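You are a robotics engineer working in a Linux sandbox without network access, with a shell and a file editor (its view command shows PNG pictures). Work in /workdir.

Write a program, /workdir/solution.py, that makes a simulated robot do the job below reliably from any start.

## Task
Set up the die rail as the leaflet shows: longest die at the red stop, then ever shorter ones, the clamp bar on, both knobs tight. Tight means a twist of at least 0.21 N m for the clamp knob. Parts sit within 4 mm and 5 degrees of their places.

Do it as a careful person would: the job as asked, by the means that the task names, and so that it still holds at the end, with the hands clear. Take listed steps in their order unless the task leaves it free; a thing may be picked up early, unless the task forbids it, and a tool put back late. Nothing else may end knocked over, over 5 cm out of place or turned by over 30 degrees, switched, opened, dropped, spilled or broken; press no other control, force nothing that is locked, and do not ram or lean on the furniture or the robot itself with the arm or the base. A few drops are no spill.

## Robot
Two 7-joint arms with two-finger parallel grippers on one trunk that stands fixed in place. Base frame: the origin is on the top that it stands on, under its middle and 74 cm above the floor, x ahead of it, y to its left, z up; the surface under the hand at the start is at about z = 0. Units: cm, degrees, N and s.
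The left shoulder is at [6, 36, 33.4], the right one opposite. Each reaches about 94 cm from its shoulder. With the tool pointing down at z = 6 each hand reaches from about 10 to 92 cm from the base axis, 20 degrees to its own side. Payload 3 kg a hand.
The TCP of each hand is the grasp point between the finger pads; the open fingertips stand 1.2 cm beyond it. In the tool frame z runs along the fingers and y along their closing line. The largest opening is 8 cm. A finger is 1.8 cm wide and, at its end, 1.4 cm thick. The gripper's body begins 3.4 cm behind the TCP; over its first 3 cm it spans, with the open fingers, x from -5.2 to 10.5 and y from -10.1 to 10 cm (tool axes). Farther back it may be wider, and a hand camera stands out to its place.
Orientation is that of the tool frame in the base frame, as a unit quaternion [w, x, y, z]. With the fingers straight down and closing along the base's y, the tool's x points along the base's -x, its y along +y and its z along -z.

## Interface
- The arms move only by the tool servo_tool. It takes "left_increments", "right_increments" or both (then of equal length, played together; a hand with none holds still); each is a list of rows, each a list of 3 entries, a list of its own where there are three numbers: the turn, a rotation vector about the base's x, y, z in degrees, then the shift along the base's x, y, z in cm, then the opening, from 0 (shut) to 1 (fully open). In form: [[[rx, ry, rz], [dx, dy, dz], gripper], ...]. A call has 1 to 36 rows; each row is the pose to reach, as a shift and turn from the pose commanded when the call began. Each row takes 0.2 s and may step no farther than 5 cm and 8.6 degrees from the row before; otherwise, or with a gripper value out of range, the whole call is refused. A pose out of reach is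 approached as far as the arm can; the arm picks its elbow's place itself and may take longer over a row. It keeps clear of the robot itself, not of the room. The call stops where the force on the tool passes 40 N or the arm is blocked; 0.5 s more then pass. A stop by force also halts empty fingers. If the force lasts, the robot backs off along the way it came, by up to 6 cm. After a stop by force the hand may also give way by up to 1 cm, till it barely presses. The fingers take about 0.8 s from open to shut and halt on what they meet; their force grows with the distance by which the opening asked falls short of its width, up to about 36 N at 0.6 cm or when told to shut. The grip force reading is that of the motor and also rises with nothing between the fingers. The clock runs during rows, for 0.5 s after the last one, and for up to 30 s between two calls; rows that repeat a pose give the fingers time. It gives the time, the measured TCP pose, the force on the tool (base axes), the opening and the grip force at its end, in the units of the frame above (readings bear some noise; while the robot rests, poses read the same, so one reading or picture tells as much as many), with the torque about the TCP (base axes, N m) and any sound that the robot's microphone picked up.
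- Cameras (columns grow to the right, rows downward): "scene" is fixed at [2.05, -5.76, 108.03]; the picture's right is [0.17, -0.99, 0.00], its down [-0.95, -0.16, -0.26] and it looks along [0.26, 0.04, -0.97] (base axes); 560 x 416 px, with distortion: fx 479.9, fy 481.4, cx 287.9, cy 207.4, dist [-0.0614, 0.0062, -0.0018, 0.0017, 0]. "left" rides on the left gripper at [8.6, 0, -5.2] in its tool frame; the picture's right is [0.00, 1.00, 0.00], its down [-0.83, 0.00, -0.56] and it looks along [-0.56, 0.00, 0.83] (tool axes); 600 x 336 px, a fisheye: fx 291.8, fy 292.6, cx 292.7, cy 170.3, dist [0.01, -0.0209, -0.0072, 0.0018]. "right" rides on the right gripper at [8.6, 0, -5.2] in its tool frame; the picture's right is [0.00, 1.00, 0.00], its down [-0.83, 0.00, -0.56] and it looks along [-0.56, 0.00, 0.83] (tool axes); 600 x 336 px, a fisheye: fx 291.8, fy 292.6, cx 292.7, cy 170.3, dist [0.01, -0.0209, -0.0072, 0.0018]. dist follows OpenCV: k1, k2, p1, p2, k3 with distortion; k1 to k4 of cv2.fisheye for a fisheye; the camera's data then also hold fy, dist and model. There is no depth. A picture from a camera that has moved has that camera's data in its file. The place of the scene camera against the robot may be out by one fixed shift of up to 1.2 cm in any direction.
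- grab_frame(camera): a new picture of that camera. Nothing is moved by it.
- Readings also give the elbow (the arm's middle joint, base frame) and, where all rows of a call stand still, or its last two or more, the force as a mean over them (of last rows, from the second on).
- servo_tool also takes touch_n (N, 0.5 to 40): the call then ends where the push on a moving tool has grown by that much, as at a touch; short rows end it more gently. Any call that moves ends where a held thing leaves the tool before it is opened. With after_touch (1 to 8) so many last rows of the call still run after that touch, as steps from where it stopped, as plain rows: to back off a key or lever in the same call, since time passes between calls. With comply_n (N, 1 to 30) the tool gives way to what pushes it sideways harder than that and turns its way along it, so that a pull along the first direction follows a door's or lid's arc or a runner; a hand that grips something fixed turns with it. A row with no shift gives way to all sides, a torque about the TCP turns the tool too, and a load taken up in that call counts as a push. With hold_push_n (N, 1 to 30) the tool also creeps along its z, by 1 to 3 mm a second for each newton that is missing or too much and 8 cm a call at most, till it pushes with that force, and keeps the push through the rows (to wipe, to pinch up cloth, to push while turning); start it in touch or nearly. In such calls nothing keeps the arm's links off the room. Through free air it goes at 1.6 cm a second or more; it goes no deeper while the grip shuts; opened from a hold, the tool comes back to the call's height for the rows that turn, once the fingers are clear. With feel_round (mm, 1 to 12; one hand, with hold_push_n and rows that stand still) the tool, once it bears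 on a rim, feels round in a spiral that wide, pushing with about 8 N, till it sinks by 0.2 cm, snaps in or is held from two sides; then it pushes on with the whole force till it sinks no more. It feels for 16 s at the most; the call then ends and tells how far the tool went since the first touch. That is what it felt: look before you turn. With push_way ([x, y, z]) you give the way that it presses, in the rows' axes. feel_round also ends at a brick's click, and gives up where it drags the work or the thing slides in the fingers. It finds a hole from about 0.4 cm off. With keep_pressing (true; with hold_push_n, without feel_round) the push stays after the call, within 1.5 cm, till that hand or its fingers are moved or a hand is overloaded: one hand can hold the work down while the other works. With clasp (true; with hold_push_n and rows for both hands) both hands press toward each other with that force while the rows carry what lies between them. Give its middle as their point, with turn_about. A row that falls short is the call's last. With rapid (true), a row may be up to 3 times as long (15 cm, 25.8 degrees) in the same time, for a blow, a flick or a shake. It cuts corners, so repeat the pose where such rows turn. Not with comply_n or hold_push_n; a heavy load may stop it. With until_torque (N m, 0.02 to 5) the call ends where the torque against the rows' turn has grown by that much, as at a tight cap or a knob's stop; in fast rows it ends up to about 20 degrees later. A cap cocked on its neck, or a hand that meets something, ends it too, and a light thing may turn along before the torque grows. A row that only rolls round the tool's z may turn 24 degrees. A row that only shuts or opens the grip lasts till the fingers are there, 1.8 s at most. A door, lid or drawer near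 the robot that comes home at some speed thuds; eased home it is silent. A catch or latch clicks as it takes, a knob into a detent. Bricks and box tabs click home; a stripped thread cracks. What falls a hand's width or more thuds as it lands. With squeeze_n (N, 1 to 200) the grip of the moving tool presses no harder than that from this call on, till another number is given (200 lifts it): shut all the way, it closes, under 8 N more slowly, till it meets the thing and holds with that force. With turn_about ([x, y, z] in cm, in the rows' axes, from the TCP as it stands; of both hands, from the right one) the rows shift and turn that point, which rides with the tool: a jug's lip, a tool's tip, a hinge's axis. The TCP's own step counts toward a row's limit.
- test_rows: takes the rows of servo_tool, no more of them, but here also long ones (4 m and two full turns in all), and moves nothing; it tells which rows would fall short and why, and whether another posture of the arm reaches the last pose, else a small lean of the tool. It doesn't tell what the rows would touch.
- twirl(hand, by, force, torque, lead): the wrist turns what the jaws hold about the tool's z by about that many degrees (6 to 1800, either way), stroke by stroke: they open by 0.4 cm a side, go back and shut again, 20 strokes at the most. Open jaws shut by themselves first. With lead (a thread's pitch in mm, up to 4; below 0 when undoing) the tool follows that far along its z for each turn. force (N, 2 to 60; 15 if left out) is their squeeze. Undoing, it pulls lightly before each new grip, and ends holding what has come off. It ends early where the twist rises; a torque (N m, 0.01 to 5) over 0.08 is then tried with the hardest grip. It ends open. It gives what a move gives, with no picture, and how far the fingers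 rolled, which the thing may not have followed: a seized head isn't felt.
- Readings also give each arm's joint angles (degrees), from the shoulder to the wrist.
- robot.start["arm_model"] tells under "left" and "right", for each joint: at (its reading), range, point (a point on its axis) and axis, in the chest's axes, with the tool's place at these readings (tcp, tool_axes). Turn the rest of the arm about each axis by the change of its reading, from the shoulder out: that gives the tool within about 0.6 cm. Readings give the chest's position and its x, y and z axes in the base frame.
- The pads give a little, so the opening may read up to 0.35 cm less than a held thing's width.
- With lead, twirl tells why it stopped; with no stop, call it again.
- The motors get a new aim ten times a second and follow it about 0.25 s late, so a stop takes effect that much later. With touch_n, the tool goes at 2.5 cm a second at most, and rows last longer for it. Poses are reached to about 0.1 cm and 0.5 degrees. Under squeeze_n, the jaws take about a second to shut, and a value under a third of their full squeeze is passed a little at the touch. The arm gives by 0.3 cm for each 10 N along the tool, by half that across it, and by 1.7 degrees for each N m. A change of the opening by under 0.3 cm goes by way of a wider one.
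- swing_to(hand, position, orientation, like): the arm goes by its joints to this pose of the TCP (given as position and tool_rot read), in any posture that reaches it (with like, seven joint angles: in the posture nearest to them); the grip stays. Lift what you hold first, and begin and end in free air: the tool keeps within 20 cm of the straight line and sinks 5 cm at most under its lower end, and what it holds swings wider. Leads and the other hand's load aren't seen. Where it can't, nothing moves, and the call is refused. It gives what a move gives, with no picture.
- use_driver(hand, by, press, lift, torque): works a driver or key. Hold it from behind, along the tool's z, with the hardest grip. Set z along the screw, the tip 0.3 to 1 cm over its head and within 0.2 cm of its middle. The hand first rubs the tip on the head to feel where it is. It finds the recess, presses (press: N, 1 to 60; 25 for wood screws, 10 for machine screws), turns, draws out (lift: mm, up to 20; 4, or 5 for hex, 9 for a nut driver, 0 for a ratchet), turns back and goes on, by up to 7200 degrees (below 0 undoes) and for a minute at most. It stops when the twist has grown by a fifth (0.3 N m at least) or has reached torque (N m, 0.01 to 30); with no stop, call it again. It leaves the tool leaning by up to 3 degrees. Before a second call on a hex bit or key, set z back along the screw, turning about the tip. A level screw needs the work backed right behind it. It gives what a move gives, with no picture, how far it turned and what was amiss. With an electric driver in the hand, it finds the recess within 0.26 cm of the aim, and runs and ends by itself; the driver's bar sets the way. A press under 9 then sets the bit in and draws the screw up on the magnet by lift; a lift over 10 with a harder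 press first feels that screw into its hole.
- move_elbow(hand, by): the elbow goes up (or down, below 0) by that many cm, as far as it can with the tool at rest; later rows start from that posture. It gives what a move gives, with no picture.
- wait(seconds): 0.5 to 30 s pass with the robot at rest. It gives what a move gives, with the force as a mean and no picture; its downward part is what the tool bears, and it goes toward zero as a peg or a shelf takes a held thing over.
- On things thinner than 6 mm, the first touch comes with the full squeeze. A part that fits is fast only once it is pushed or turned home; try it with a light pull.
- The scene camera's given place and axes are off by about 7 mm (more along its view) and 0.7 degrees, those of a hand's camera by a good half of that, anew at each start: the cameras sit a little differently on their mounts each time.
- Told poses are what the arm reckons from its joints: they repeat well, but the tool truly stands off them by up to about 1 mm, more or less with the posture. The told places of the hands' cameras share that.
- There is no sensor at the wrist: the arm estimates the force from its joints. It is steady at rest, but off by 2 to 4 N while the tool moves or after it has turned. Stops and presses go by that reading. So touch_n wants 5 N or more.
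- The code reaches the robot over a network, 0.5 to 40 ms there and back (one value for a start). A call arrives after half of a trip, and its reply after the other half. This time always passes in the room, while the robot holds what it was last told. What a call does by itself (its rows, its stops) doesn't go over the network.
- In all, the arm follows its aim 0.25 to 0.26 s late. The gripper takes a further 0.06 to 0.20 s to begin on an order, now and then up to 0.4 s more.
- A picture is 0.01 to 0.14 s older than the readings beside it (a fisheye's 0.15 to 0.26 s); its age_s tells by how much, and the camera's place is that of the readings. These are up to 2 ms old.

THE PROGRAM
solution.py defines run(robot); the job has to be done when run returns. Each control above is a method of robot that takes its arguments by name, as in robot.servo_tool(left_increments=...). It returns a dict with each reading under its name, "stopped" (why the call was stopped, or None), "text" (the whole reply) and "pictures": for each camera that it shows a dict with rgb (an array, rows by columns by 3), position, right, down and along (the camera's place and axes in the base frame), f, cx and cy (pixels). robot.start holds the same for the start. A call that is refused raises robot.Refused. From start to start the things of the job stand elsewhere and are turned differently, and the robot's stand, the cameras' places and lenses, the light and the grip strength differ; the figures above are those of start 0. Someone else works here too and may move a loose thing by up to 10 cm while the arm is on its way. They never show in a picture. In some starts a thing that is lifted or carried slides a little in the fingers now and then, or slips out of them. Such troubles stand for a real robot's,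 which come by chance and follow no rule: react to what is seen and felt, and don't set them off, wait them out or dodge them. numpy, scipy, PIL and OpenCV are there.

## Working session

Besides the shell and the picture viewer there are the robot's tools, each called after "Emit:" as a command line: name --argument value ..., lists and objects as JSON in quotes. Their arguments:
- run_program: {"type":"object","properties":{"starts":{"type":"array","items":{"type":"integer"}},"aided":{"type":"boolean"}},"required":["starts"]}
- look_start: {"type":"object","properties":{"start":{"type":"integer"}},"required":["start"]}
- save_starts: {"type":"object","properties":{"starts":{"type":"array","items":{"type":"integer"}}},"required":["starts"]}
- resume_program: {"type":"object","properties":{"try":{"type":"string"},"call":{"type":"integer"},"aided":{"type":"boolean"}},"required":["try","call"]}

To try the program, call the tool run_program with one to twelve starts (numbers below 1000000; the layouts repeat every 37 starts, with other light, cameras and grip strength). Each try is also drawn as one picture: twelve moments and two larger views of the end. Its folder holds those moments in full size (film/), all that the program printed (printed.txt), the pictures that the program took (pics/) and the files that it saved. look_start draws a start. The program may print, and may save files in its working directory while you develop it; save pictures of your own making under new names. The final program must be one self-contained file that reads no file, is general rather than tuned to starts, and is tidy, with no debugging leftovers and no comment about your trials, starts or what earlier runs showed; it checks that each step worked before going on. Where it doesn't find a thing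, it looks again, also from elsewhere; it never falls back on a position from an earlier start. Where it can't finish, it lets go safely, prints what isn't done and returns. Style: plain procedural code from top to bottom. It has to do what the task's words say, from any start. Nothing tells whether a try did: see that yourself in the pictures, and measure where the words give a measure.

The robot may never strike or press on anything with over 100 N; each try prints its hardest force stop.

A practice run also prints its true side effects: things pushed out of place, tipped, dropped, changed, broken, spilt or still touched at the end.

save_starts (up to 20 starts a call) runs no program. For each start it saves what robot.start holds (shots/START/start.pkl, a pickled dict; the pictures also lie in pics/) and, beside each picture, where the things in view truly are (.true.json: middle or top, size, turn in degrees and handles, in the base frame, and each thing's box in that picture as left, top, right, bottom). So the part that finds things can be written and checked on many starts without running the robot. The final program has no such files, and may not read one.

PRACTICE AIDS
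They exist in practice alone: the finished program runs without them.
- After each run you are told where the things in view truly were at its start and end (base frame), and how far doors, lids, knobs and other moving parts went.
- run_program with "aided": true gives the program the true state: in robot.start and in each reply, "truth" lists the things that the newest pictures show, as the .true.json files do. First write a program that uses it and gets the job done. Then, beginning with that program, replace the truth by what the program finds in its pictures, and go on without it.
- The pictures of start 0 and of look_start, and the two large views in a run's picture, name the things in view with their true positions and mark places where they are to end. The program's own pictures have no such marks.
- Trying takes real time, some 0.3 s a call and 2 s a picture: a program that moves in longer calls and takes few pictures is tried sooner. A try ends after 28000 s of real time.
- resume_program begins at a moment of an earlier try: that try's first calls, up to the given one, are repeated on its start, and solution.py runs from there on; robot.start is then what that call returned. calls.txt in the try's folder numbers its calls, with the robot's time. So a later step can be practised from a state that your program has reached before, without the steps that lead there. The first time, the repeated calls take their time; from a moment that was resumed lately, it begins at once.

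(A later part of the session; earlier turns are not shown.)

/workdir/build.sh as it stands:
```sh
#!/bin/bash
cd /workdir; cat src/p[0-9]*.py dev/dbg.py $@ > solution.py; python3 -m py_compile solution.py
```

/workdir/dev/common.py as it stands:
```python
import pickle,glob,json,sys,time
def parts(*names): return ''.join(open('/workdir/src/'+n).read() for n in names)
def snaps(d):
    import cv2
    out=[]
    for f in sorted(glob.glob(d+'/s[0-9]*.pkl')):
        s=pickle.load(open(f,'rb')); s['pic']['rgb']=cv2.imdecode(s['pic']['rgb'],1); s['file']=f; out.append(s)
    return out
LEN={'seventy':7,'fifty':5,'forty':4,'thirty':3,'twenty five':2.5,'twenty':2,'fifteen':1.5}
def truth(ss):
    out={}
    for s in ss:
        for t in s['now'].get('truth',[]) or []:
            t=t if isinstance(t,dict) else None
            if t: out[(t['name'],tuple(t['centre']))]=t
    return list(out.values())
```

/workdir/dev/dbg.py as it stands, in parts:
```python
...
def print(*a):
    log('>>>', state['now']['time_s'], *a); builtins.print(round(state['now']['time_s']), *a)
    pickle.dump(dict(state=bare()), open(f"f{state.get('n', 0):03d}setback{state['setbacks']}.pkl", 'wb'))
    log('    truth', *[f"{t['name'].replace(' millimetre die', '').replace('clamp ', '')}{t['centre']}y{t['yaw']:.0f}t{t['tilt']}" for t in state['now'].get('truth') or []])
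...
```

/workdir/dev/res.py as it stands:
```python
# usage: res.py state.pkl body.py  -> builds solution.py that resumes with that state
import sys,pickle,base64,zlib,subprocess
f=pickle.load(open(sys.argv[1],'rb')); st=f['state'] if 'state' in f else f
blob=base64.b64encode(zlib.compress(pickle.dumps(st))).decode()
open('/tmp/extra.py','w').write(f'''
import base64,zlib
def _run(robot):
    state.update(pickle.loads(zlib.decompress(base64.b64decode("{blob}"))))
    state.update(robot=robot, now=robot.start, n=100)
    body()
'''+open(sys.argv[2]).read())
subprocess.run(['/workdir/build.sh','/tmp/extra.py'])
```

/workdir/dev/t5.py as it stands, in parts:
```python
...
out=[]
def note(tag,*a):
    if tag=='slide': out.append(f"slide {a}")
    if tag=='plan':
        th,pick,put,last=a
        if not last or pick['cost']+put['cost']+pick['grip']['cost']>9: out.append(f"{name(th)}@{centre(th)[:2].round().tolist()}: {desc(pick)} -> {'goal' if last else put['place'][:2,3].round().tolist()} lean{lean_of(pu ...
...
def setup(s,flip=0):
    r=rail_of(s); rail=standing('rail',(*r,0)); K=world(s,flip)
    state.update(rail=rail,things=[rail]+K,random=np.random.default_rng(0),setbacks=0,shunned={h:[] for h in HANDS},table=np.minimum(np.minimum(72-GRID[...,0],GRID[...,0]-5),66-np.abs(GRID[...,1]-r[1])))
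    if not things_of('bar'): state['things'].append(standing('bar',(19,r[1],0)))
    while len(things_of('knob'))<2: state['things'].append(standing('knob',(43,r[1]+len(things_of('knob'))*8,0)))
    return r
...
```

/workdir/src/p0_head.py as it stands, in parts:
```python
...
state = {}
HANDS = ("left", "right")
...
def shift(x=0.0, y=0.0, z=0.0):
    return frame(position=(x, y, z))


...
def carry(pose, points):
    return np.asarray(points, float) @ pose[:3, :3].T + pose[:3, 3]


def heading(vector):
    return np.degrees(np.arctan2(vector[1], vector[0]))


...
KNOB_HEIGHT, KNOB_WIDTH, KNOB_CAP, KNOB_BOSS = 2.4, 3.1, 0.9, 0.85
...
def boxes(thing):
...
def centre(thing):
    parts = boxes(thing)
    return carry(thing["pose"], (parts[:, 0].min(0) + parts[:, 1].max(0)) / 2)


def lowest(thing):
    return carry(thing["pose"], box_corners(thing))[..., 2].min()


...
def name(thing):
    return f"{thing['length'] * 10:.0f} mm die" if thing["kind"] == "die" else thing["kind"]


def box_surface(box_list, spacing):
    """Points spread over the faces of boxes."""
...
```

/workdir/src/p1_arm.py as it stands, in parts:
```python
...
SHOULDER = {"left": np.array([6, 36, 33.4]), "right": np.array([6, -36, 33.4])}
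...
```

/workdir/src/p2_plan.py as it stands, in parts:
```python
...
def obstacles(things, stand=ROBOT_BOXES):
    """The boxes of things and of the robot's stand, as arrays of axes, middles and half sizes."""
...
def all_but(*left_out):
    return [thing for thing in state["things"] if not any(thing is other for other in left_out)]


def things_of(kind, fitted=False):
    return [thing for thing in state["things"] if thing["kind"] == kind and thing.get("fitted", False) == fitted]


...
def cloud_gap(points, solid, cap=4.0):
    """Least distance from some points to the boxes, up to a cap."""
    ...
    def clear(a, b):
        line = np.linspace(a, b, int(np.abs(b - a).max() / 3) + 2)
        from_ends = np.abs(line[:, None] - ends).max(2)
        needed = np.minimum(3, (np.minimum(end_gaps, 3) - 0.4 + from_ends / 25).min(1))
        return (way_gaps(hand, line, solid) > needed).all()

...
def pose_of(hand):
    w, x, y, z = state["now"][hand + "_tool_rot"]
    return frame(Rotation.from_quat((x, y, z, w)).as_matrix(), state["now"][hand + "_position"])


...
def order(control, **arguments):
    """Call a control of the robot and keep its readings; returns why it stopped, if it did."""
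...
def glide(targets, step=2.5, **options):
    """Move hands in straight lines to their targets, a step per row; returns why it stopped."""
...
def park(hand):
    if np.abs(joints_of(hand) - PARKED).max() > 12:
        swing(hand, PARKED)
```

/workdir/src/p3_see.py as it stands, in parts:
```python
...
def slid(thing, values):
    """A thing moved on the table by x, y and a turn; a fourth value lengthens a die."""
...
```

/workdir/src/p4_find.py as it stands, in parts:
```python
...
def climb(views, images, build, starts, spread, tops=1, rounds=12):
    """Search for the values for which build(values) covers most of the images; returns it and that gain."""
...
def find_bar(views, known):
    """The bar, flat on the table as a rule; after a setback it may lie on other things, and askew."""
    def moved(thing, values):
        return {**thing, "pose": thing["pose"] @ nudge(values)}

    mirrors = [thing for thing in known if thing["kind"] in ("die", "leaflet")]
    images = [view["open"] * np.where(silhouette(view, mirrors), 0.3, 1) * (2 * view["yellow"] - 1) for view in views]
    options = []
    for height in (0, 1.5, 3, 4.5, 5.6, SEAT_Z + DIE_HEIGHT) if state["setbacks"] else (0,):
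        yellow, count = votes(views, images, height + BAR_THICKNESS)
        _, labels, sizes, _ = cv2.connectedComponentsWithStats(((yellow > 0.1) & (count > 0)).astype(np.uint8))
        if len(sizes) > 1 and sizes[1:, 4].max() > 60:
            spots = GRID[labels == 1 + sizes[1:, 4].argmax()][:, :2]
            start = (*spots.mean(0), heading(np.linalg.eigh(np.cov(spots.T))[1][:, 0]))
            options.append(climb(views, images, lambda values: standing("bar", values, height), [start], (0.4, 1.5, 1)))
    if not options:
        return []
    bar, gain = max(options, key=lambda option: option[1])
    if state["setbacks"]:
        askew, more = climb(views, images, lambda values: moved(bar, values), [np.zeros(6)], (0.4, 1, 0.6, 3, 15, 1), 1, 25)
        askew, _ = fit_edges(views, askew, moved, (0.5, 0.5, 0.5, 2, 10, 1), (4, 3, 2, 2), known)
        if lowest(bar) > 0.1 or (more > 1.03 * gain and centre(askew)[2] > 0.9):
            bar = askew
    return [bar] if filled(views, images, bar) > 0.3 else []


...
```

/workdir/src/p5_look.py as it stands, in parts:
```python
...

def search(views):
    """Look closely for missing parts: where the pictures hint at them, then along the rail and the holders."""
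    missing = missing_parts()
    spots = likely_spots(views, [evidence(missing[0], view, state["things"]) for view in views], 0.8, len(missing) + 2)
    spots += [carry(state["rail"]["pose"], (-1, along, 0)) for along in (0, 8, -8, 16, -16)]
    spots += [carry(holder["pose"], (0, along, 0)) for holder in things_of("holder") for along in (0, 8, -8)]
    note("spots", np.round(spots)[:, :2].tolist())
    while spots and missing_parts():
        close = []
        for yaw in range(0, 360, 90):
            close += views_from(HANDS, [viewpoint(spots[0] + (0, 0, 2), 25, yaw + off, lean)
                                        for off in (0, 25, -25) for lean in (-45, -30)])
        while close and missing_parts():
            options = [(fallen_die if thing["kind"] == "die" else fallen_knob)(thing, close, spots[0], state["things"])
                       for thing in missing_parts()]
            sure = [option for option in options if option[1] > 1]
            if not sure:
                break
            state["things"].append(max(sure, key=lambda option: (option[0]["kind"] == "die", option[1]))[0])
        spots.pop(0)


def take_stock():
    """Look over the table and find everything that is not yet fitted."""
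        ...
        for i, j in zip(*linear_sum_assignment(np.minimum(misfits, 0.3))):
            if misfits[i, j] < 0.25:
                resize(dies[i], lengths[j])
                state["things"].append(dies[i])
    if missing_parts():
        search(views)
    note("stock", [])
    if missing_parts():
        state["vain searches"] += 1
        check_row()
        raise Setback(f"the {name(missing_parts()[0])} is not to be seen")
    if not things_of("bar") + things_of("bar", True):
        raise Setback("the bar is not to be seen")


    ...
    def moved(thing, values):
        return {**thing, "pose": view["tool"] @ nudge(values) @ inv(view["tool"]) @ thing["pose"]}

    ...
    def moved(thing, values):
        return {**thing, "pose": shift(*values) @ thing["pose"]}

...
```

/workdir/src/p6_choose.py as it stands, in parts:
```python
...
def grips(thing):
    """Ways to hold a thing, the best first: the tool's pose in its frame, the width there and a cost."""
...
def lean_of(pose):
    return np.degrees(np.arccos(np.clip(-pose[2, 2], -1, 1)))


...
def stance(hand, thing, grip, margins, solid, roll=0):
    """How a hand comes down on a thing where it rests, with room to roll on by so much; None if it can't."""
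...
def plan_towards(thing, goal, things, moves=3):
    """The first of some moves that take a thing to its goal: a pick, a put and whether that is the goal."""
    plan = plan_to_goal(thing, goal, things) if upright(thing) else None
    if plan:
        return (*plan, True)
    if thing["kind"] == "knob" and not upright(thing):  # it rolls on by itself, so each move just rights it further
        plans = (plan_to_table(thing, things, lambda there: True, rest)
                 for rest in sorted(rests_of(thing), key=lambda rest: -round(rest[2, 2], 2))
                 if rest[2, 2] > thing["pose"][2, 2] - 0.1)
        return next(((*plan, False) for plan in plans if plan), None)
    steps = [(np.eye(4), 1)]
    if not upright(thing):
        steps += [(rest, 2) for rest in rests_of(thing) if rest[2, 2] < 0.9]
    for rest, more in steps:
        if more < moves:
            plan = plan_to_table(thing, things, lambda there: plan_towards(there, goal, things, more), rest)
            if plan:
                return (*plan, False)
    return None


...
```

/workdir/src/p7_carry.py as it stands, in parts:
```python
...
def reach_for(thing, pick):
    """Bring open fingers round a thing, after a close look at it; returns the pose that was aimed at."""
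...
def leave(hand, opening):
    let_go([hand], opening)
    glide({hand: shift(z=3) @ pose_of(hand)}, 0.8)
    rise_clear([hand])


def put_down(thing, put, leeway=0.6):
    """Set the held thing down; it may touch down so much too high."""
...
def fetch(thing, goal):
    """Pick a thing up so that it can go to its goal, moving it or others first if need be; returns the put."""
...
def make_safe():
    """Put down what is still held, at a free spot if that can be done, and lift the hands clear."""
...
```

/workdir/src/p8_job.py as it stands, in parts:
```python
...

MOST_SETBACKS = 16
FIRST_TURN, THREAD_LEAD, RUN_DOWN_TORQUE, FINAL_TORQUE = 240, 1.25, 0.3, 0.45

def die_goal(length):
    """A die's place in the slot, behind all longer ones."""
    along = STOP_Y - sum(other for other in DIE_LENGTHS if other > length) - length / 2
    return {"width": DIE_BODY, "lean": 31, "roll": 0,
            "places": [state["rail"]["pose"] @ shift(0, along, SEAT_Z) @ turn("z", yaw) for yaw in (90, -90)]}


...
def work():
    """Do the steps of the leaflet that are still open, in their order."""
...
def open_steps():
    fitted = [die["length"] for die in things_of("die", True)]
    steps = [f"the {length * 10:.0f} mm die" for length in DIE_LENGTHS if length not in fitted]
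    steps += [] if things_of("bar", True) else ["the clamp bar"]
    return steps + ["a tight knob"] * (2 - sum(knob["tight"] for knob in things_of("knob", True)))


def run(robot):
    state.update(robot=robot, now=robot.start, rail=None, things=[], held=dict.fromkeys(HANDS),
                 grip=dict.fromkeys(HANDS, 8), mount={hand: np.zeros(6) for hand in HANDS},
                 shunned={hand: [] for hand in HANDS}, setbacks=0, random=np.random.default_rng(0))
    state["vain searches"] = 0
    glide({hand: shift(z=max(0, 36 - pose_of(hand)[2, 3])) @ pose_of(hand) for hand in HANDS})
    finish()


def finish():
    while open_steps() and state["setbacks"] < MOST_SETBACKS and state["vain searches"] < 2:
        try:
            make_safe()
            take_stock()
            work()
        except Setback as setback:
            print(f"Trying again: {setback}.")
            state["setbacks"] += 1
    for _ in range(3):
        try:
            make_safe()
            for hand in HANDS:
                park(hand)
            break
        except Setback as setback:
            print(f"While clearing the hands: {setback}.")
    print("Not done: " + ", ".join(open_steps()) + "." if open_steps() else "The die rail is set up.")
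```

Emit:
resume_program --try "027_start78" --call 472 --aided true

```text
start 78: the program ran to its end; ended at 1141 s after 88 calls; force stops 0; side effects: none; picture: runs/028_start78/film.png
truly, at the start (base frame, cm): seventy millimetre die middle [17.5, 24.4, 2.6], turned 44.0 degrees; fifty millimetre die middle [42.2, -37.0, 2.6], turned -161.0 degrees; forty millimetre die middle [28.9, 28.0, 2.6], turned -151.0 degrees; thirty millimetre die middle [26.0, -30.1, 2.6], turned -124.0 degrees; twenty five millimetre die middle [49.7, -15.7, 2.6], turned -10.0 degrees; twenty millimetre die middle [32.0, 50.8, 2.6], turned 142.0 degrees; fifteen millimetre die middle [20.8, -29.5, 2.6], turned 94.0 degrees; clamp bar middle [14.2, -6.4, 0.5], turned -91.0 degrees; clamp knob middle [40.7, 17.0, 1.2], turned -94.0 degrees; clamp knob middle [47.3, 3.3, 1.2], turned -131.0 degrees; die leaflet middle [64.7, 1.5, 13.3], turned -87.0 degrees; die holder middle [35.0, 33.5, 1.1], turned -90.0 degrees; die holder middle [35.0, -33.5, 1.1], turned -90.0 degrees
truly, at the end (base frame, cm): seventy millimetre die middle [34.0, 9.1, 4.4], turned -90.0 degrees; fifty millimetre die middle [34.0, 3.1, 4.4], turned -90.0 degrees; forty millimetre die middle [34.0, -1.4, 4.4], turned -90.0 degrees; thirty millimetre die middle [34.0, -4.9, 4.4], turned 90.0 degrees; twenty five millimetre die middle [34.0, -7.6, 4.4], turned -90.0 degrees; twenty millimetre die middle [34.0, -9.9, 4.4], turned 90.0 degrees; fifteen millimetre die middle [34.0, -11.7, 4.4], turned -90.0 degrees; clamp bar middle [31.5, 0.0, 4.3], turned -90.0 degrees; clamp knob middle [31.6, 16.5, 6.0], turned 136.0 degrees; clamp knob middle [31.6, -16.5, 6.0], turned 12.0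 degrees; die holder middle [35.0, 33.5, 1.1], turned -90.0 degrees; die leaflet middle [64.7, 1.5, 13.3], turned -87.0 degrees
left gripped [(16.5, 6.0, 137.0), (-16.5, 6.0, 12.0)] -0.24 25.1
0 0.15 [(16.5, 6.0, 137.0), (-16.5, 6.0, 12.0)]
1 0.24 [(16.5, 6.0, 137.0), (-16.5, 6.0, 12.0)]
2 0.06 [(16.5, 6.0, 137.0), (-16.5, 6.0, 12.0)]
3 0.15 [(16.5, 6.0, 137.0), (-16.5, 6.0, 12.0)]
4 0.14 [(16.5, 6.0, 137.0), (-16.5, 6.0, 12.0)]
5 0.04 [(16.5, 6.0, 137.0), (-16.5, 6.0, 12.0)]
6 0.02 [(16.5, 6.0, 137.0), (-16.5, 6.0, 12.0)]
7 0.1 [(16.5, 6.0, 137.0), (-16.5, 6.0, 12.0)]
8 0.26 [(16.5, 6.0, 137.0), (-16.5, 6.0, 12.0)]
9 0.33 [(16.5, 6.0, 137.0), (-16.5, 6.0, 12.0)]
right gripped [(16.5, 6.0, 137.0), (-16.5, 6.0, 12.0)] 0.17 24.6
0 0.02 [(16.5, 6.0, 137.0), (-16.5, 6.0, 12.0)]
1 0.13 [(16.5, 6.0, 137.0), (-16.5, 6.0, 12.0)]
2 0.15 [(16.5, 6.0, 136.0), (-16.5, 6.0, 12.0)]
3 0.13 [(16.5, 6.0, 136.0), (-16.5, 6.0, 12.0)]
4 -0.01 [(16.5, 6.0, 136.0), (-16.5, 6.0, 12.0)]
5 -0.1 [(16.5, 6.0, 136.0), (-16.5, 6.0, 12.0)]
6 0.12 [(16.5, 6.0, 136.0), (-16.5, 6.0, 12.0)]
7 0.07 [(16.5, 6.0, 136.0), (-16.5, 6.0, 12.0)]
8 0.02 [(16.5, 6.0, 136.0), (-16.5, 6.0, 12.0)]
9 0.05 [(16.5, 6.0, 136.0), (-16.5, 6.0, 12.0)]
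```

```bash
cd /workdir && cat > dev/e9.py <<'E'
def yaws():
    order("grab_frame", camera="scene")
    return [(t['centre'][1], t['yaw']) for t in state['now']['truth'] if 'knob' in t['name']]
def body():
    for knob in things_of("knob", True)[::-1]:
        ways = [grip for grip in grips(knob) if lean_of(grip["pose"]) < 1]
        solid = obstacles(all_but(knob))
        picks = [pick for grip in ways for hand in HANDS if (pick := stance(hand, knob, grip, (1.2,), solid, 120))]
        pick = min(picks, key=lambda pick: pick["cost"])
        hand = pick["hand"]
        reach_for(knob, pick)
        def tw(by, force, torque):
            s = order("twirl", hand=hand, by=by, force=force, torque=torque, lead=THREAD_LEAD * np.sign(by))
            builtins.print(hand, by, force, torque, (s or '')[-30:], state['now'].get('fingers rolled'), yaws())
        builtins.print(yaws())
        tw(60, 40, 0.3)
        s = order("twirl", hand=hand, by=-60, force=60, lead=-THREAD_LEAD); builtins.print('undo', s, yaws())
        for tq in (0.09, 0.15, 0.21, 0.3, 0.45, 0.6):
            tw(90, 40, tq)
        leave(hand, KNOB_WIDTH + 1.1)
E
cd dev && python3 res.py $(ls ../runs/027_start78/*setback*) e9.py
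```

```text
(no output)
```

Emit:
resume_program --try "027_start78" --call 472 --aided true

```text
start 78: the program ran to its end; ended at 1278 s after 56 calls; force stops 0; side effects: none; picture: runs/029_start78/film.png
truly, at the start (base frame, cm): seventy millimetre die middle [17.5, 24.4, 2.6], turned 44.0 degrees; fifty millimetre die middle [42.2, -37.0, 2.6], turned -161.0 degrees; forty millimetre die middle [28.9, 28.0, 2.6], turned -151.0 degrees; thirty millimetre die middle [26.0, -30.1, 2.6], turned -124.0 degrees; twenty five millimetre die middle [49.7, -15.7, 2.6], turned -10.0 degrees; twenty millimetre die middle [32.0, 50.8, 2.6], turned 142.0 degrees; fifteen millimetre die middle [20.8, -29.5, 2.6], turned 94.0 degrees; clamp bar middle [14.2, -6.4, 0.5], turned -91.0 degrees; clamp knob middle [40.7, 17.0, 1.2], turned -94.0 degrees; clamp knob middle [47.3, 3.3, 1.2], turned -131.0 degrees; die leaflet middle [64.7, 1.5, 13.3], turned -87.0 degrees; die holder middle [35.0, 33.5, 1.1], turned -90.0 degrees; die holder middle [35.0, -33.5, 1.1], turned -90.0 degrees
truly, at the end (base frame, cm): seventy millimetre die middle [34.0, 9.1, 4.4], turned -90.0 degrees; fifty millimetre die middle [34.0, 3.1, 4.4], turned -90.0 degrees; forty millimetre die middle [34.0, -1.4, 4.4], turned -90.0 degrees; thirty millimetre die middle [34.0, -4.9, 4.4], turned 90.0 degrees; twenty five millimetre die middle [34.0, -7.6, 4.4], turned -90.0 degrees; twenty millimetre die middle [34.0, -9.9, 4.4], turned 90.0 degrees; fifteen millimetre die middle [34.0, -11.7, 4.4], turned -90.0 degrees; clamp bar middle [31.5, 0.0, 4.3], turned -90.0 degrees; clamp knob middle [31.6, 16.5, 6.0], turned 137.0 degrees; clamp knob middle [31.6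, -16.5, 6.0], turned 14.0 degrees; die holder middle [35.0, 33.5, 1.1], turned -90.0 degrees; die leaflet middle [64.7, 1.5, 13.3], turned -87.0 degrees
[(16.5, 137.0), (-16.5, 12.0)]
left 60 40 0.3 t rose to the torque asked for 11.0 [(16.5, 137.0), (-16.5, 11.0)]
undo None [(16.5, 137.0), (-16.5, 71.0)]
left 90 40 0.09 t rose to the torque asked for 18.0 [(16.5, 137.0), (-16.5, 46.0)]
left 90 40 0.15 t rose to the torque asked for 1.0 [(16.5, 137.0), (-16.5, 40.0)]
left 90 40 0.21 t rose to the torque asked for 2.0 [(16.5, 137.0), (-16.5, 35.0)]
left 90 40 0.3 t rose to the torque asked for 1.0 [(16.5, 137.0), (-16.5, 26.0)]
left 90 40 0.45 t rose to the torque asked for 1.0 [(16.5, 137.0), (-16.5, 19.0)]
left 90 40 0.6  90.0 [(16.5, 137.0), (-16.5, 14.0)]
[(16.5, 137.0), (-16.5, 14.0)]
right 60 40 0.3 t rose to the torque asked for 21.0 [(16.5, 136.0), (-16.5, 14.0)]
undo None [(16.5, -163.0), (-16.5, 14.0)]
right 90 40 0.09 t rose to the torque asked for 12.0 [(16.5, 166.0), (-16.5, 14.0)]
right 90 40 0.15 t rose to the torque asked for 2.0 [(16.5, 161.0), (-16.5, 14.0)]
right 90 40 0.21 t rose to the torque asked for 2.0 [(16.5, 156.0), (-16.5, 14.0)]
right 90 40 0.3 t rose to the torque asked for 2.0 [(16.5, 152.0), (-16.5, 14.0)]
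right 90 40 0.45 t rose to the torque asked for 1.0 [(16.5, 139.0), (-16.5, 14.0)]
right 90 40 0.6  90.0 [(16.5, 137.0), (-16.5, 14.0)]
```

```bash
cd /workdir/dev && cat t5.py; python3 -c "import pyflakes" ; python3 -c "import pycodestyle"; python3 --version
```

```text
from common import *
import tab
exec(parts('p0_head.py','p1_arm.py','p2_plan.py','p3_see.py','p4_find.py','p4x_fallen.py','p5_look.py','p6_choose.py','p7_carry.py','p8_job.py'))
def world(s,flip=0):
    K=[]
    for t in tab.things(s):
        n=t['name']; c=t['centre']; kind=n.split()[-1]
        if kind=='die':
            L=LEN[n.replace(' millimetre die','')]
            if t['tilt']==0: d=resting_die('foot',(c[0],c[1],t['yaw'],L),c[2]-2.6)
            elif t['tilt']>95: d=resting_die('side',(c[0],c[1],t['yaw']+flip-(90 if L==5 else 0),L))
            else: d=resting_die('end',(c[0],c[1],t['yaw']+flip,L))
            K.append(d)
        elif kind=='leaflet':
            P=shift(c[0],c[1])@turn('z',t['yaw']+90)@shift(-9.7); K.append(dict(kind=kind,pose=P@turn('y',30)))
        elif kind=='knob': K.append(standing(kind,(c[0],c[1],t['yaw'])))
        else: K.append(standing(kind,(c[0],c[1],t['yaw']+90)))
    return K
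RAIL={5:-20,19:-20,26:-20,29:-20,35:20}
def rail_of(s):
    P=pickle.load(open(f'/workdir/shots/{s}/start.pkl','rb'))['pictures']['scene']; im=P['rgb'].astype(float)
    red=((im[...,0]-im[...,1])/(im[...,0]+im[...,1]+12)>0.35).astype(np.uint8)
    n,lab,st,ce=cv2.connectedComponentsWithStats(red); out=[]
    for (u,v),a in zip(ce[1:],st[1:,4]):
        r=np.array(P['right'])*(u-P['cx'])/P['f']+np.array(P['down'])*(v-P['cy'])/P['f']+P['along']; p=P['position']+r*(4.3-P['position'][2])/r[2]
        if a>15 and 20<p[0]<37.5: out.append(p[:2]-(0.7,13.5))
    p=max(out,key=lambda p:p[1]); return (29 if p[0]<31 else 34, round(p[1]))
def desc(p): 
    g=p['grip']; T=p['place']@g['pose']
    return f"{p['hand'][0]} w{g['width']} at{g['pose'][:3,3].round(1).tolist()} lean{lean_of(T):.0f} c{p['cost']:.1f}"
out=[]
def note(tag,*a):
    if tag=='slide': out.append(f"slide {a}")
    if tag=='plan':
        th,pick,put,last=a
        if not last or pick['cost']+put['cost']+pick['grip']['cost']>9: out.append(f"{name(th)}@{centre(th)[:2].round().tolist()}: {desc(pick)} -> {'goal' if last else put['place'][:2,3].round().tolist()} lean{lean_of(put['place']@put['grip']['pose']):.0f} c{put['cost']:.1f}")
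def pick_up(t,p): pass
def put_down(t,p): t['pose']=p['place']
def fit_die(d):
    try: put_down(d,fetch(d,die_goal(d['length'])))
    except Setback as e: out.append(f'FAIL {e} {centre(d).round()}'); d['pose']=die_goal(d['length'])['places'][0]
    d['fitted']=True
def check_row(): pass
def reach_for(t,p): state['T']=t['pose']@p['grip']['pose']; return state['T']
def rows_to(h,T,n): state['T']=T; return []
def order(*a,**k): pass
def pose_of(h): return state['T']
def rise_clear(h): pass
def fit_bar(b):
    try:
        if (tr:=trouble_with(b,bar_goal(),all_but(b),1))>8: slide_clear(b,bar_goal(),1,tr-6)
        fetch(b,bar_goal())
    except Setback as e: out.append(f'FAIL {e} {centre(b).round()}')
    b.update(pose=state['rail']['pose']@shift(STUD_X,0,RIB_TOP),fitted=True)
def start_knob(k,side):
    try: fetch(k,knob_goal(side))
    except Setback as e: out.append(f'FAIL {e} {centre(k).round()}')
    k.update(pose=knob_goal(side)['places'][0],fitted=True,side=side,tight=True)
def setup(s,flip=0):
    r=rail_of(s); rail=standing('rail',(*r,0)); K=world(s,flip)
    state.update(rail=rail,things=[rail]+K,random=np.random.default_rng(0),setbacks=0,shunned={h:[] for h in HANDS},table=np.minimum(np.minimum(72-GRID[...,0],GRID[...,0]-5),66-np.abs(GRID[...,1]-r[1])))
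    if not things_of('bar'): state['things'].append(standing('bar',(19,r[1],0)))
    while len(things_of('knob'))<2: state['things'].append(standing('knob',(43,r[1]+len(things_of('knob'))*8,0)))
    return r
if __name__=='__main__':
  for s in eval(sys.argv[1]):
    r=setup(s,int(sys.argv[2]) if len(sys.argv)>2 else 0); t0=time.time(); out.clear(); work()
    print(s,r,f'{time.time()-t0:.0f}s'); [print('    ',o) for o in out]; sys.stdout.flush()
Python 3.13.15Traceback (most recent call last):
  File "<string>", line 1, in <module>
    import pyflakes
ModuleNotFoundError: No module named 'pyflakes'
Traceback (most recent call last):
  File "<string>", line 1, in <module>
    import pycodestyle
ModuleNotFoundError: No module named 'pycodestyle'
```

```bash
cd /workdir/dev && export OMP_NUM_THREADS=1 OPENBLAS_NUM_THREADS=1 && cat > t36.py <<'E'
exec(open('t5.py').read().split("if __name__")[0])
def clash(t,others,g): 
    p=carry(t['pose'],box_surface(boxes(t),0.7)); return cloud_gap(p[p[:,2]>0.1] if len(p) else p,obstacles(others,[]))<g
def shuffle(seed):
    R=np.random.default_rng(seed); s=seed%37; r=setup(s,180*R.integers(2)); T=state['things']
    if R.random()<0.6 and abs(r[1])<=10:
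        M=np.diag([1,-1,1,1.0]); 
        for t in T[1:]:
            F=np.diag([-1,1,1,1.0]) if t['kind']=='die' else M
            t['pose']=shift(0,r[1])@M@shift(0,-r[1])@t['pose']@F
    for t in T[1:]:
        if t['kind'] in('die','knob','bar') and lowest(t)<0.3:
            for _ in range(30):
                k=t['kind']
                n=slid(t,(*R.normal(0,1.5 if k=='bar' else 2.5,2),R.normal(0,4) if k=='bar' else R.uniform(0,360)))
                c=centre(n)
                if not clash(n,[o for o in T if o is not t],1.0) and c[0]>(11 if k=='bar' else 15) and c[0]<56 and min(norm((c-SHOULDER[h])[:2]) for h in HANDS)>(13 if k!='bar' else 0): t['pose']=n['pose']; break
    return r
if __name__=='__main__':
  for s in eval(sys.argv[1]):
    r=shuffle(s); t0=time.time(); out.clear(); work()
    print(s,r,f'{time.time()-t0:.0f}s',len(out),[o for o in out if 'FAIL' in o]); sys.stdout.flush()
E
(timeout 560 python3 t36.py "range(1000,1200,2)" > a.txt 2>&1 & timeout 560 python3 t36.py "range(1001,1200,2)" > b.txt 2>&1; wait); cat a.txt b.txt | wc -l; cat a.txt b.txt | grep -v '\[\]$'; cat a.txt b.txt | awk '{print $4}' | sort -n | tail -5 | tr '\n' ' '
```

```text
74
1068 (34, 1) 41s 5 ['FAIL the fingers had no room to take the 40 mm die [26. 24.  1.]']
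1019 (34, -2) 36s 2 ['FAIL the fingers had no room to take the 30 mm die [25. 31.  1.]']
25s 29s 32s 36s 41s 
```

```bash
cd /workdir/dev && export OMP_NUM_THREADS=1 OPENBLAS_NUM_THREADS=1 && cat > t37.py <<'E'
exec(open('t36.py').read().rsplit("if __name__",1)[0])
def fit_die(d):
    for k in range(4):
        try: put_down(d,fetch(d,die_goal(d['length']))); break
        except Setback as e: out.append(f'FAIL {e} {centre(d).round(1)}'); state['setbacks']+=1
    else: d['pose']=die_goal(d['length'])['places'][0]; out.append('GIVE UP')
    d['fitted']=True
for s in eval(sys.argv[1]):
    r=shuffle(s); out.clear(); print([(name(t),centre(t).round(1).tolist(),round(t['pose'][2,2],1),round(heading(t['pose'][:,0]))) for t in state['things'] if centre(t)[1]>10]); work(); [print('  ',o) for o in out]
E
(python3 t37.py "[1068]" > a.txt & python3 t37.py "[1019]" > b.txt; wait); cat a.txt b.txt | sed 's/np.float64//g'
```

```text
[('70 mm die', [40.2, 37.8, 3.6], (1.0), -72), ('40 mm die', [20.7, 23.9, 1.3], (-0.2), -48), ('20 mm die', [20.0, 34.5, 1.0], (0.0), -73), ('knob', [43.3, 18.4, 1.2], (1.0), -62), ('holder', [40.5, 36.9, 1.1], (1.0), 18)]
   slide ('40 mm die', 'right', array([5., 0., 0.]), (1.6))
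   FAIL the fingers had no room to take the 40 mm die [25.7 23.9  1.3]
   40 mm die@[26.0, 24.0]: r w4.0 at[0.0, 0.8, 4.6] lean32 c5.9 -> [54.0, 39.0] lean70 c4.7
   30 mm die@[38.0, -52.0]: r w3.0 at[0.0, 0.8, 4.6] lean32 c3.0 -> [54.0, -54.0] lean70 c0.2
   20 mm die@[20.0, 34.0]: r w5.2 at[-0.8, 0.2, 2.6] lean30 c2.5 -> [43.0, -11.0] lean30 c1.7
   20 mm die@[45.0, -12.0]: r w1.6 at[-0.8, 0.0, 4.6] lean20 c1.4 -> [45.0, -12.0] lean70 c3.1
[('50 mm die', [39.9, 24.0, 3.6], (1.0), -64), ('30 mm die', [21.6, 31.3, 1.3], (-0.2), 141), ('25 mm die', [15.7, 15.6, 2.6], (1.0), -168), ('15 mm die', [20.2, 22.1, 2.6], (1.0), -26), ('holder', [38.8, 26.3, 1.1], (1.0), 26)]
   slide ('30 mm die', 'right', array([3., 0., 0.]), (3.2))
   FAIL the fingers had no room to take the 30 mm die [24.6 31.3  1.3]
   30 mm die@[25.0, 31.0]: l w3.0 at[0.0, 0.8, 4.0] lean42 c5.2 -> [49.0, 40.0] lean42 c1.9
   30 mm die@[51.0, 39.0]: l w3.0 at[0.0, 0.8, 4.6] lean32 c3.3 -> [51.0, 36.0] lean70 c0.5
```

```bash
cd /workdir/dev && ./ed.sh <<'E'
cut('p8_job.py', "def run(robot):", None, '''def run(robot):
    state.update(robot=robot, now=robot.start, rail=None, things=[], held=dict.fromkeys(HANDS),
                 grip=dict.fromkeys(HANDS, 8), mount={hand: np.zeros(6) for hand in HANDS},
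                 shunned={hand: [] for hand in HANDS}, setbacks=0, vain_searches=0,
                 random=np.random.default_rng(0))
    glide({hand: shift(z=max(0, ABOVE_ALL - pose_of(hand)[2, 3])) @ pose_of(hand) for hand in HANDS})

    while open_steps() and state["setbacks"] < MOST_SETBACKS and state["vain_searches"] < 2:
        try:
            make_safe()
            take_stock()
            work()
        except TROUBLES as trouble:
            print(f"Trying again: {trouble}.")
            state["setbacks"] += 1

    for _ in range(3):
        try:
            make_safe()
            for hand in HANDS:
                park(hand)
            break
        except TROUBLES as trouble:
            print(f"While clearing the hands: {trouble}.")
    print("Not done: " + ", ".join(open_steps()) + "." if open_steps() else "The die rail is set up.")
''')
sub('p8_job.py', "MOST_SETBACKS = 16\n", "MOST_SETBACKS, ABOVE_ALL = 16, 36\nTROUBLES = (Setback, ValueError, IndexError, cv2.error)  # a fit can fail on pictures that show too little\n")
sub('p5_look.py', 'state["vain searches"]', 'state["vain_searches"]')
E
cat > ../final.sh <<'E'
#!/bin/bash
cd /workdir; cat src/p0_head.py src/p1_arm.py src/p2_plan.py src/p3_see.py src/p4_find.py src/p4x_fallen.py src/p5_look.py src/p6_choose.py src/p7_carry.py src/p8_job.py | grep -v '^ *note(' > ${1:-solution.py}; python3 dev/lint.py ${1:-solution.py}
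E
chmod +x ../final.sh
cat > lint.py <<'E'
import ast,sys,re,builtins,collections
src=open(sys.argv[1]).read(); tree=ast.parse(src)
for i,l in enumerate(src.split('\n'),1):
    if len(l)>120: print('long',i,len(l),l.strip()[:60])
    if l!=l.rstrip(): print('trailing',i)
loads=collections.Counter(n.id for n in ast.walk(tree) if isinstance(n,ast.Name) and isinstance(n.ctx,ast.Load))
top=set()
for n in tree.body:
    if isinstance(n,(ast.FunctionDef,ast.ClassDef)): top.add(n.name)
    elif isinstance(n,(ast.Import,ast.ImportFrom)): top|={(a.asname or a.name) for a in n.names}
    else: top|={x.id for x in ast.walk(n) if isinstance(x,ast.Name) and isinstance(x.ctx,ast.Store)}
print('unused top',[t for t in top if not loads[t]])
for f in tree.body:
    if isinstance(f,ast.FunctionDef):
        st={x.id for x in ast.walk(f) if isinstance(x,ast.Name) and isinstance(x.ctx,ast.Store)}|{a.arg for x in ast.walk(f) if isinstance(x,ast.arguments) for a in x.args+[v for v in (x.vararg,x.kwarg) if v]}|{x.name for x in ast.walk(f) if isinstance(x,(ast.FunctionDef,ast.ExceptHandler)) and x is not f and x.name}
        ld={x.id for x in ast.walk(f) if isinstance(x,ast.Name) and isinstance(x.ctx,ast.Load)}
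        if st-ld-{'_'}: print('unused local',f.name,st-ld-{'_'})
        if ld-st-top-set(dir(builtins)): print('UNDEFINED',f.name,ld-st-top-set(dir(builtins)))
        sh=(st&{g.name for g in tree.body if isinstance(g,ast.FunctionDef)})
        if sh: print('shadows',f.name,sh)
print(len(src.split('\n')),'lines')
E
cd .. && ./final.sh /tmp/final.py; grep -n 'note\b\|print(' /tmp/final.py; grep -n '#' /tmp/final.py | cut -c1-170
```

```text
long 1030 124 askew, more = climb(views, images, lambda values: moved(bar,
unused top ['run']
shadows postures {'roll'}
shadows best_posture {'order'}
shadows glide {'name'}
shadows read_picture {'around'}
shadows hidden_by {'leave'}
shadows match_edges {'search'}
shadows fit_edges {'search'}
shadows slid {'rise'}
shadows calibrate {'search'}
shadows stance {'roll'}
unused local make_safe {'there'}
2116 lines
2104:            print(f"Trying again: {trouble}.")
2114:            print(f"While clearing the hands: {trouble}.")
2115:    print("Not done: " + ", ".join(open_steps()) + "." if open_steps() else "The die rail is set up.")
20:# What is known of the robot and the table; run() fills it in.
26:# ---------------------------------------------------------------- poses
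80:# ---------------------------------------------------------------- shapes, as boxes (low corner, high corner)
92:# The rail's y runs along the slot towards the red stop. A die's x runs along its length, from
93:# the middle of its foot. The leaflet's y runs along the lower edge of its sheet.
152:# ---------------------------------------------------------------- the arms' kinematics and outline
163:GIVE = 0.012  # cm for each N across the tool
167:# Balls that cover an arm: link (7 is the tool), middle, radius.
183:# How near the middles of two balls may come; the robot keeps further off the arms' pillars (balls 0 to 7).
251:# ---------------------------------------------------------------- clearances and ways
253:# The robot's middle post and the feet of its arms.
418:# ---------------------------------------------------------------- moving
452:    if len(targets) == 2 and state["held"]["left"]:  # two hands on the bar must not pull against each other
493:    if stopped and (state["held"][hand] or "left the tool" not in stopped):  # a slip may be reported late
517:# ---------------------------------------------------------------- pictures
637:# ---------------------------------------------------------------- fitting edges
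863:# ---------------------------------------------------------------- finding things by their silhouettes
1152:# ---------------------------------------------------------------- finding a part that has fallen
1224:# ---------------------------------------------------------------- looking
1277:    # A picture may lock on to the wrong one of two parallel edges, so the fit sets out from several places.
1437:# ---------------------------------------------------------------- choosing grips and places
1465:        for lean, yaw in itertools.product(range(-165, 181, 15), (0, 180)):  # these only serve to shift it
1592:    if thing["kind"] == "knob" and not upright(thing):  # it rolls on by itself, so each move just rights it further
1666:# ---------------------------------------------------------------- picking up and putting down
1844:# ---------------------------------------------------------------- the job
1847:TROUBLES = (Setback, ValueError, IndexError, cv2.error)  # a fit can fail on pictures that show too little
1873:            if last:  # its gap is so narrow that it has to find its neighbour by touch first
1958:        if (trouble := trouble_with(bar, bar_goal(), all_but(bar), 1)) > 8:  # no room to grip it near its middle
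2057:    for torque in (FINAL_TORQUE, RUN_DOWN_TORQUE):  # a weak grip may slide before the higher one is reached
```

```bash
cd /workdir && export OMP_NUM_THREADS=1 OPENBLAS_NUM_THREADS=1 && python3 - <<'E'
import re,ast
def rename(file,func,old,new):
    p='/workdir/src/'+file; s=open(p).read(); L=s.split('\n')
    f=[n for n in ast.parse(s).body if isinstance(n,ast.FunctionDef) and n.name==func][0]
    spots=[(n.lineno,n.col_offset) for n in ast.walk(f) if (isinstance(n,ast.Name) and n.id==old) or (isinstance(n,ast.arg) and n.arg==old)]
    for l,c in sorted(spots,reverse=True):
        assert L[l-1][c:c+len(old)]==old; L[l-1]=L[l-1][:c]+new+L[l-1][c+len(old):]
    open(p,'w').write('\n'.join(L))
rename('p1_arm.py','postures','roll','twist')
rename('p2_plan.py','best_posture','order','tried')
rename('p2_plan.py','glide','name','key')
rename('p3_see.py','read_picture','around','nearby')
rename('p3_see.py','hidden_by','leave','emerge')
rename('p3_see.py','slid','rise','lift')
rename('p5_look.py','search','spots','spots')
rename('p6_choose.py','stance','roll','turn_on')
E
grep -n 'search(' src/*.py; cd dev; ./ed.sh <<'E'
sub('p5_look.py','def search(views):','def look_for_missing(views):')
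sub('p5_look.py','        search(views)','        look_for_missing(views)')
sub('p4_find.py','''        askew, more = climb(views, images, lambda values: moved(bar, values), [np.zeros(6)], (0.4, 1, 0.6, 3, 15, 1), 1, 25)
''','''        askew, more = climb(views, images, lambda values: moved(bar, values), [np.zeros(6)],
                            (0.4, 1, 0.6, 3, 15, 1), rounds=25)
''')
sub('p7_carry.py','lambda there: True','lambda _: True')
sub('p6_choose.py','lambda there: True','lambda _: True')
E
cd ..; grep -n 'roll=' src/*.py; ./final.sh; head -30 solution.py; python3 -c "import solution"
```

```text
src/p5_look.py:88:def search(views):
src/p5_look.py:136:        search(views)
unused top ['run']
2117 lines
"""Set up the die rail: seven dies from the red stop on, the clamp bar, two tight knobs.

Lengths are in cm and angles in degrees. A pose is a 4 x 4 matrix in the base frame.
"""
import itertools

import cv2
import numpy as np
from numpy.linalg import inv, norm
from scipy.ndimage import gaussian_filter1d, map_coordinates
from scipy.optimize import linear_sum_assignment
from scipy.spatial import cKDTree
from scipy.spatial.transform import Rotation


class Setback(Exception):
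    """A step did not work out; it is tried again from a new look."""


# What is known of the robot and the table; run() fills it in.
state = {}
HANDS = ("left", "right")
OTHER = {"left": "right", "right": "left"}


# ---------------------------------------------------------------- poses

def frame(rotation=None, position=(0, 0, 0)):
    pose = np.eye(4)
    if rotation is not None:
```

```bash
cd /workdir && python3 -c "
import numpy as np
R=np.random.default_rng(2026); L=R.permutation(37); S=[int(l+37*R.integers(10,20000)) for l in L]; print(S[:12],S[12:24],S[24:],sep='\n'); print(L)"; cp solution.py final_v1.py
```

```text
[733145, 270463, 122553, 144867, 353575, 440358, 241922, 322326, 490951, 222246, 713920, 155285]
[692095, 647266, 708186, 590198, 391457, 449142, 153218, 255596, 342936, 700661, 588207, 417044]
[440507, 320433, 310580, 666348, 3418, 236564, 302409, 515146, 305019, 232478, 58338, 193837, 78555]
[27 30  9 12  3 21 16 19 35 24  5 33 10 25  6 11 34 36  1  0 20 29 18 17
 22 13  2 15 14 23  8 32 28  7 26 31  4]
```

Emit:
run_program --starts '[733145,270463,122553,144867,353575,440358,241922,322326,490951,222246,713920,155285]' --aided false

```text
start 733145: the simulator could not run this start; take another

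start 270463: the simulator could not run this start; take another

start 122553: the simulator could not run this start; take another

start 144867: the simulator could not run this start; take another

start 353575: the simulator could not run this start; take another

start 440358: the simulator could not run this start; take another

start 241922: the simulator could not run this start; take another

start 322326: the simulator could not run this start; take another

start 490951: the simulator could not run this start; take another

start 222246: the simulator could not run this start; take another

start 713920: the program ran to its end; ended at 1168 s after 465 calls; force stops 0; side effects: none; picture: runs/030_start713920/film.png
truly, at the start (base frame, cm): seventy millimetre die middle [15.2, 8.1, 2.6], turned -98.0 degrees; fifty millimetre die middle [42.6, -53.2, 3.6], turned -61.0 degrees; forty millimetre die middle [28.1, 7.8, 2.6], turned 145.0 degrees; thirty millimetre die middle [24.2, -64.6, 2.6], turned -66.0 degrees; twenty five millimetre die middle [39.7, -38.6, 2.6], turned -51.0 degrees; twenty millimetre die middle [21.9, 26.9, 2.6], turned 4.0 degrees; fifteen millimetre die middle [19.2, -53.1, 2.6], turned 148.0 degrees; clamp bar middle [23.5, -18.4, 0.5], turned -82.0 degrees; clamp knob middle [41.1, -16.4, 1.2], turned 66.0 degrees; clamp knob middle [41.6, -25.0, 1.2], turned 11.0 degrees; die holder middle [43.8, -55.4, 1.1], turned -61.0 degrees; die leaflet middle [66.1, -12.4, 13.3], turned -95.0 degrees; die holder middle [35.0, 13.5, 1.1], turned -90.0 degrees
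truly, at the end (base frame, cm): seventy millimetre die middle [34.0, -10.9, 4.4], turned -90.0 degrees; fifty millimetre die middle [34.0, -16.9, 4.4], turned 90.0 degrees; forty millimetre die middle [34.0, -21.4, 4.4], turned -90.0 degrees; thirty millimetre die middle [34.0, -24.9, 4.4], turned 90.0 degrees; twenty five millimetre die middle [34.0, -27.6, 4.4], turned -90.0 degrees; twenty millimetre die middle [34.0, -29.9, 4.4], turned 90.0 degrees; fifteen millimetre die middle [34.0, -31.6, 4.4], turned 90.0 degrees; clamp bar middle [31.5, -20.0, 4.3], turned -90.0 degrees; clamp knob middle [31.6, -3.5, 6.0], turned -164.0 degrees; clamp knob middle [31.6, -36.5, 6.0], turned 176.0 degrees
The die rail is set up.

start 155285: the simulator could not run this start; take another
```

```bash
cd /workdir; ls -d runs/030*; ls runs/030_start713920 runs/030_start733145 2>&1 | head -20; df -h /workdir /tmp | cat; du -sh runs; free -m
```

```text
runs/030_start122553
runs/030_start144867
runs/030_start155285
runs/030_start222246
runs/030_start241922
runs/030_start270463
runs/030_start322326
runs/030_start353575
runs/030_start440358
runs/030_start490951
runs/030_start713920
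runs/030_start733145
runs/030_start713920:
calls.txt
film
film.png
pics
printed.txt
solution.py

runs/030_start733145:
pics
printed.txt
solution.py
Filesystem      Size  Used Avail Use% Mounted on
/dev/vda        252G  4.4G   77G   6% /
/dev/vda        252G  4.4G   77G   6% /
2.8G	runs
               total        used        free      shared  buff/cache   available
Mem:            3987         348        3674          13         176        3638
Swap:              0           0           0
```

View /workdir/runs/030_start713920/film.png

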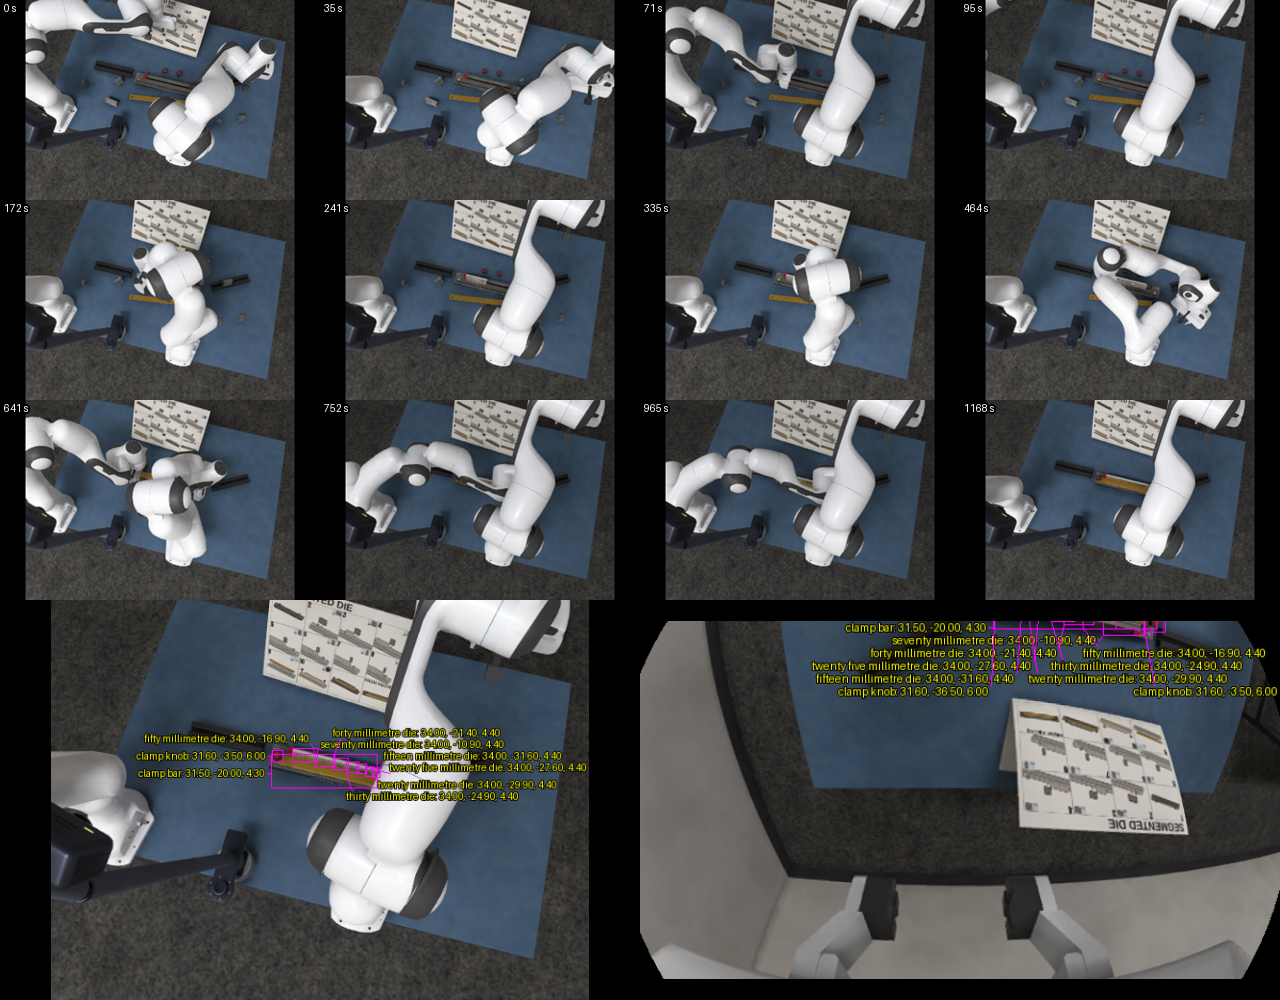

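```bash
cd /workdir && for d in runs/030*; do echo "$d pics=$(ls $d/pics | wc -l) first=$(stat -c %y $d/solution.py | cut -c12-19) lastpic=$(ls -t $d/pics | head -1) $(stat -c %y $d/pics/$(ls -t $d/pics | head -1) | cut -c12-19) printed=$(stat -c '%s %y' $d/printed.txt | cut -c1-24)"; cat $d/printed.txt | tail -3; done; dmesg 2>/dev/null | tail -20; for d in runs/027*; do echo "$d $(stat -c %y $d/solution.py | cut -c12-19) $(stat -c %y $d/film.png | cut -c12-19) $(tail -1 $d/log.txt)"; done
```

```text
runs/030_start122553 pics=42 first=06:11:13 lastpic=000_left.json 00:00:00 printed=0 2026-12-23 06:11:13.80
runs/030_start144867 pics=42 first=06:11:41 lastpic=000_left.json 00:00:00 printed=0 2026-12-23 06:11:42.45
runs/030_start155285 pics=38 first=06:12:17 lastpic=000_left.json 00:00:00 printed=0 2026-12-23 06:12:18.38
runs/030_start222246 pics=38 first=06:12:15 lastpic=000_left.json 00:00:00 printed=0 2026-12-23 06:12:16.29
runs/030_start241922 pics=42 first=06:11:14 lastpic=000_left.json 00:00:00 printed=0 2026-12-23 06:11:14.80
runs/030_start270463 pics=42 first=06:11:14 lastpic=000_left.json 00:00:00 printed=0 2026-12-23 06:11:14.64
runs/030_start322326 pics=38 first=06:12:10 lastpic=000_left.json 00:00:00 printed=0 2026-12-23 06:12:10.75
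runs/030_start353575 pics=42 first=06:11:37 lastpic=000_left.json 00:00:00 printed=0 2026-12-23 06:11:38.48
runs/030_start440358 pics=42 first=06:11:44 lastpic=000_left.json 00:00:00 printed=0 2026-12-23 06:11:45.27
runs/030_start490951 pics=38 first=06:12:17 lastpic=000_left.json 00:00:00 printed=0 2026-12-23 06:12:18.46
runs/030_start713920 pics=144 first=06:11:47 lastpic=000_left.json 00:00:00 printed=24 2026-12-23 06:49:49.2
The die rail is set up.
runs/030_start733145 pics=42 first=06:11:11 lastpic=000_left.json 00:00:00 printed=0 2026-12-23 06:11:11.84
runs/027_start110 04:51:03 00:00:00 real 1976 cpu 165 robot 1803.4
runs/027_start78 04:51:03 00:00:00 real 1265 cpu 73 robot 1044.1
runs/027_start80 04:51:22 00:00:00 real 1399 cpu 90 robot 1229.2
runs/027_start85 04:51:23 00:00:00 real 1478 cpu 105 robot 1314.9
runs/027_start86 04:51:23 00:00:00 real 1215 cpu 69 robot 1008.4
runs/027_start88 04:51:03 00:00:00 real 1558 cpu 104 robot 1360.2
runs/027_start90 04:51:03 00:00:00 real 1270 cpu 78 robot 1013.1
runs/027_start98 04:51:23 00:00:00 real 1217 cpu 72 robot 1036.8
```

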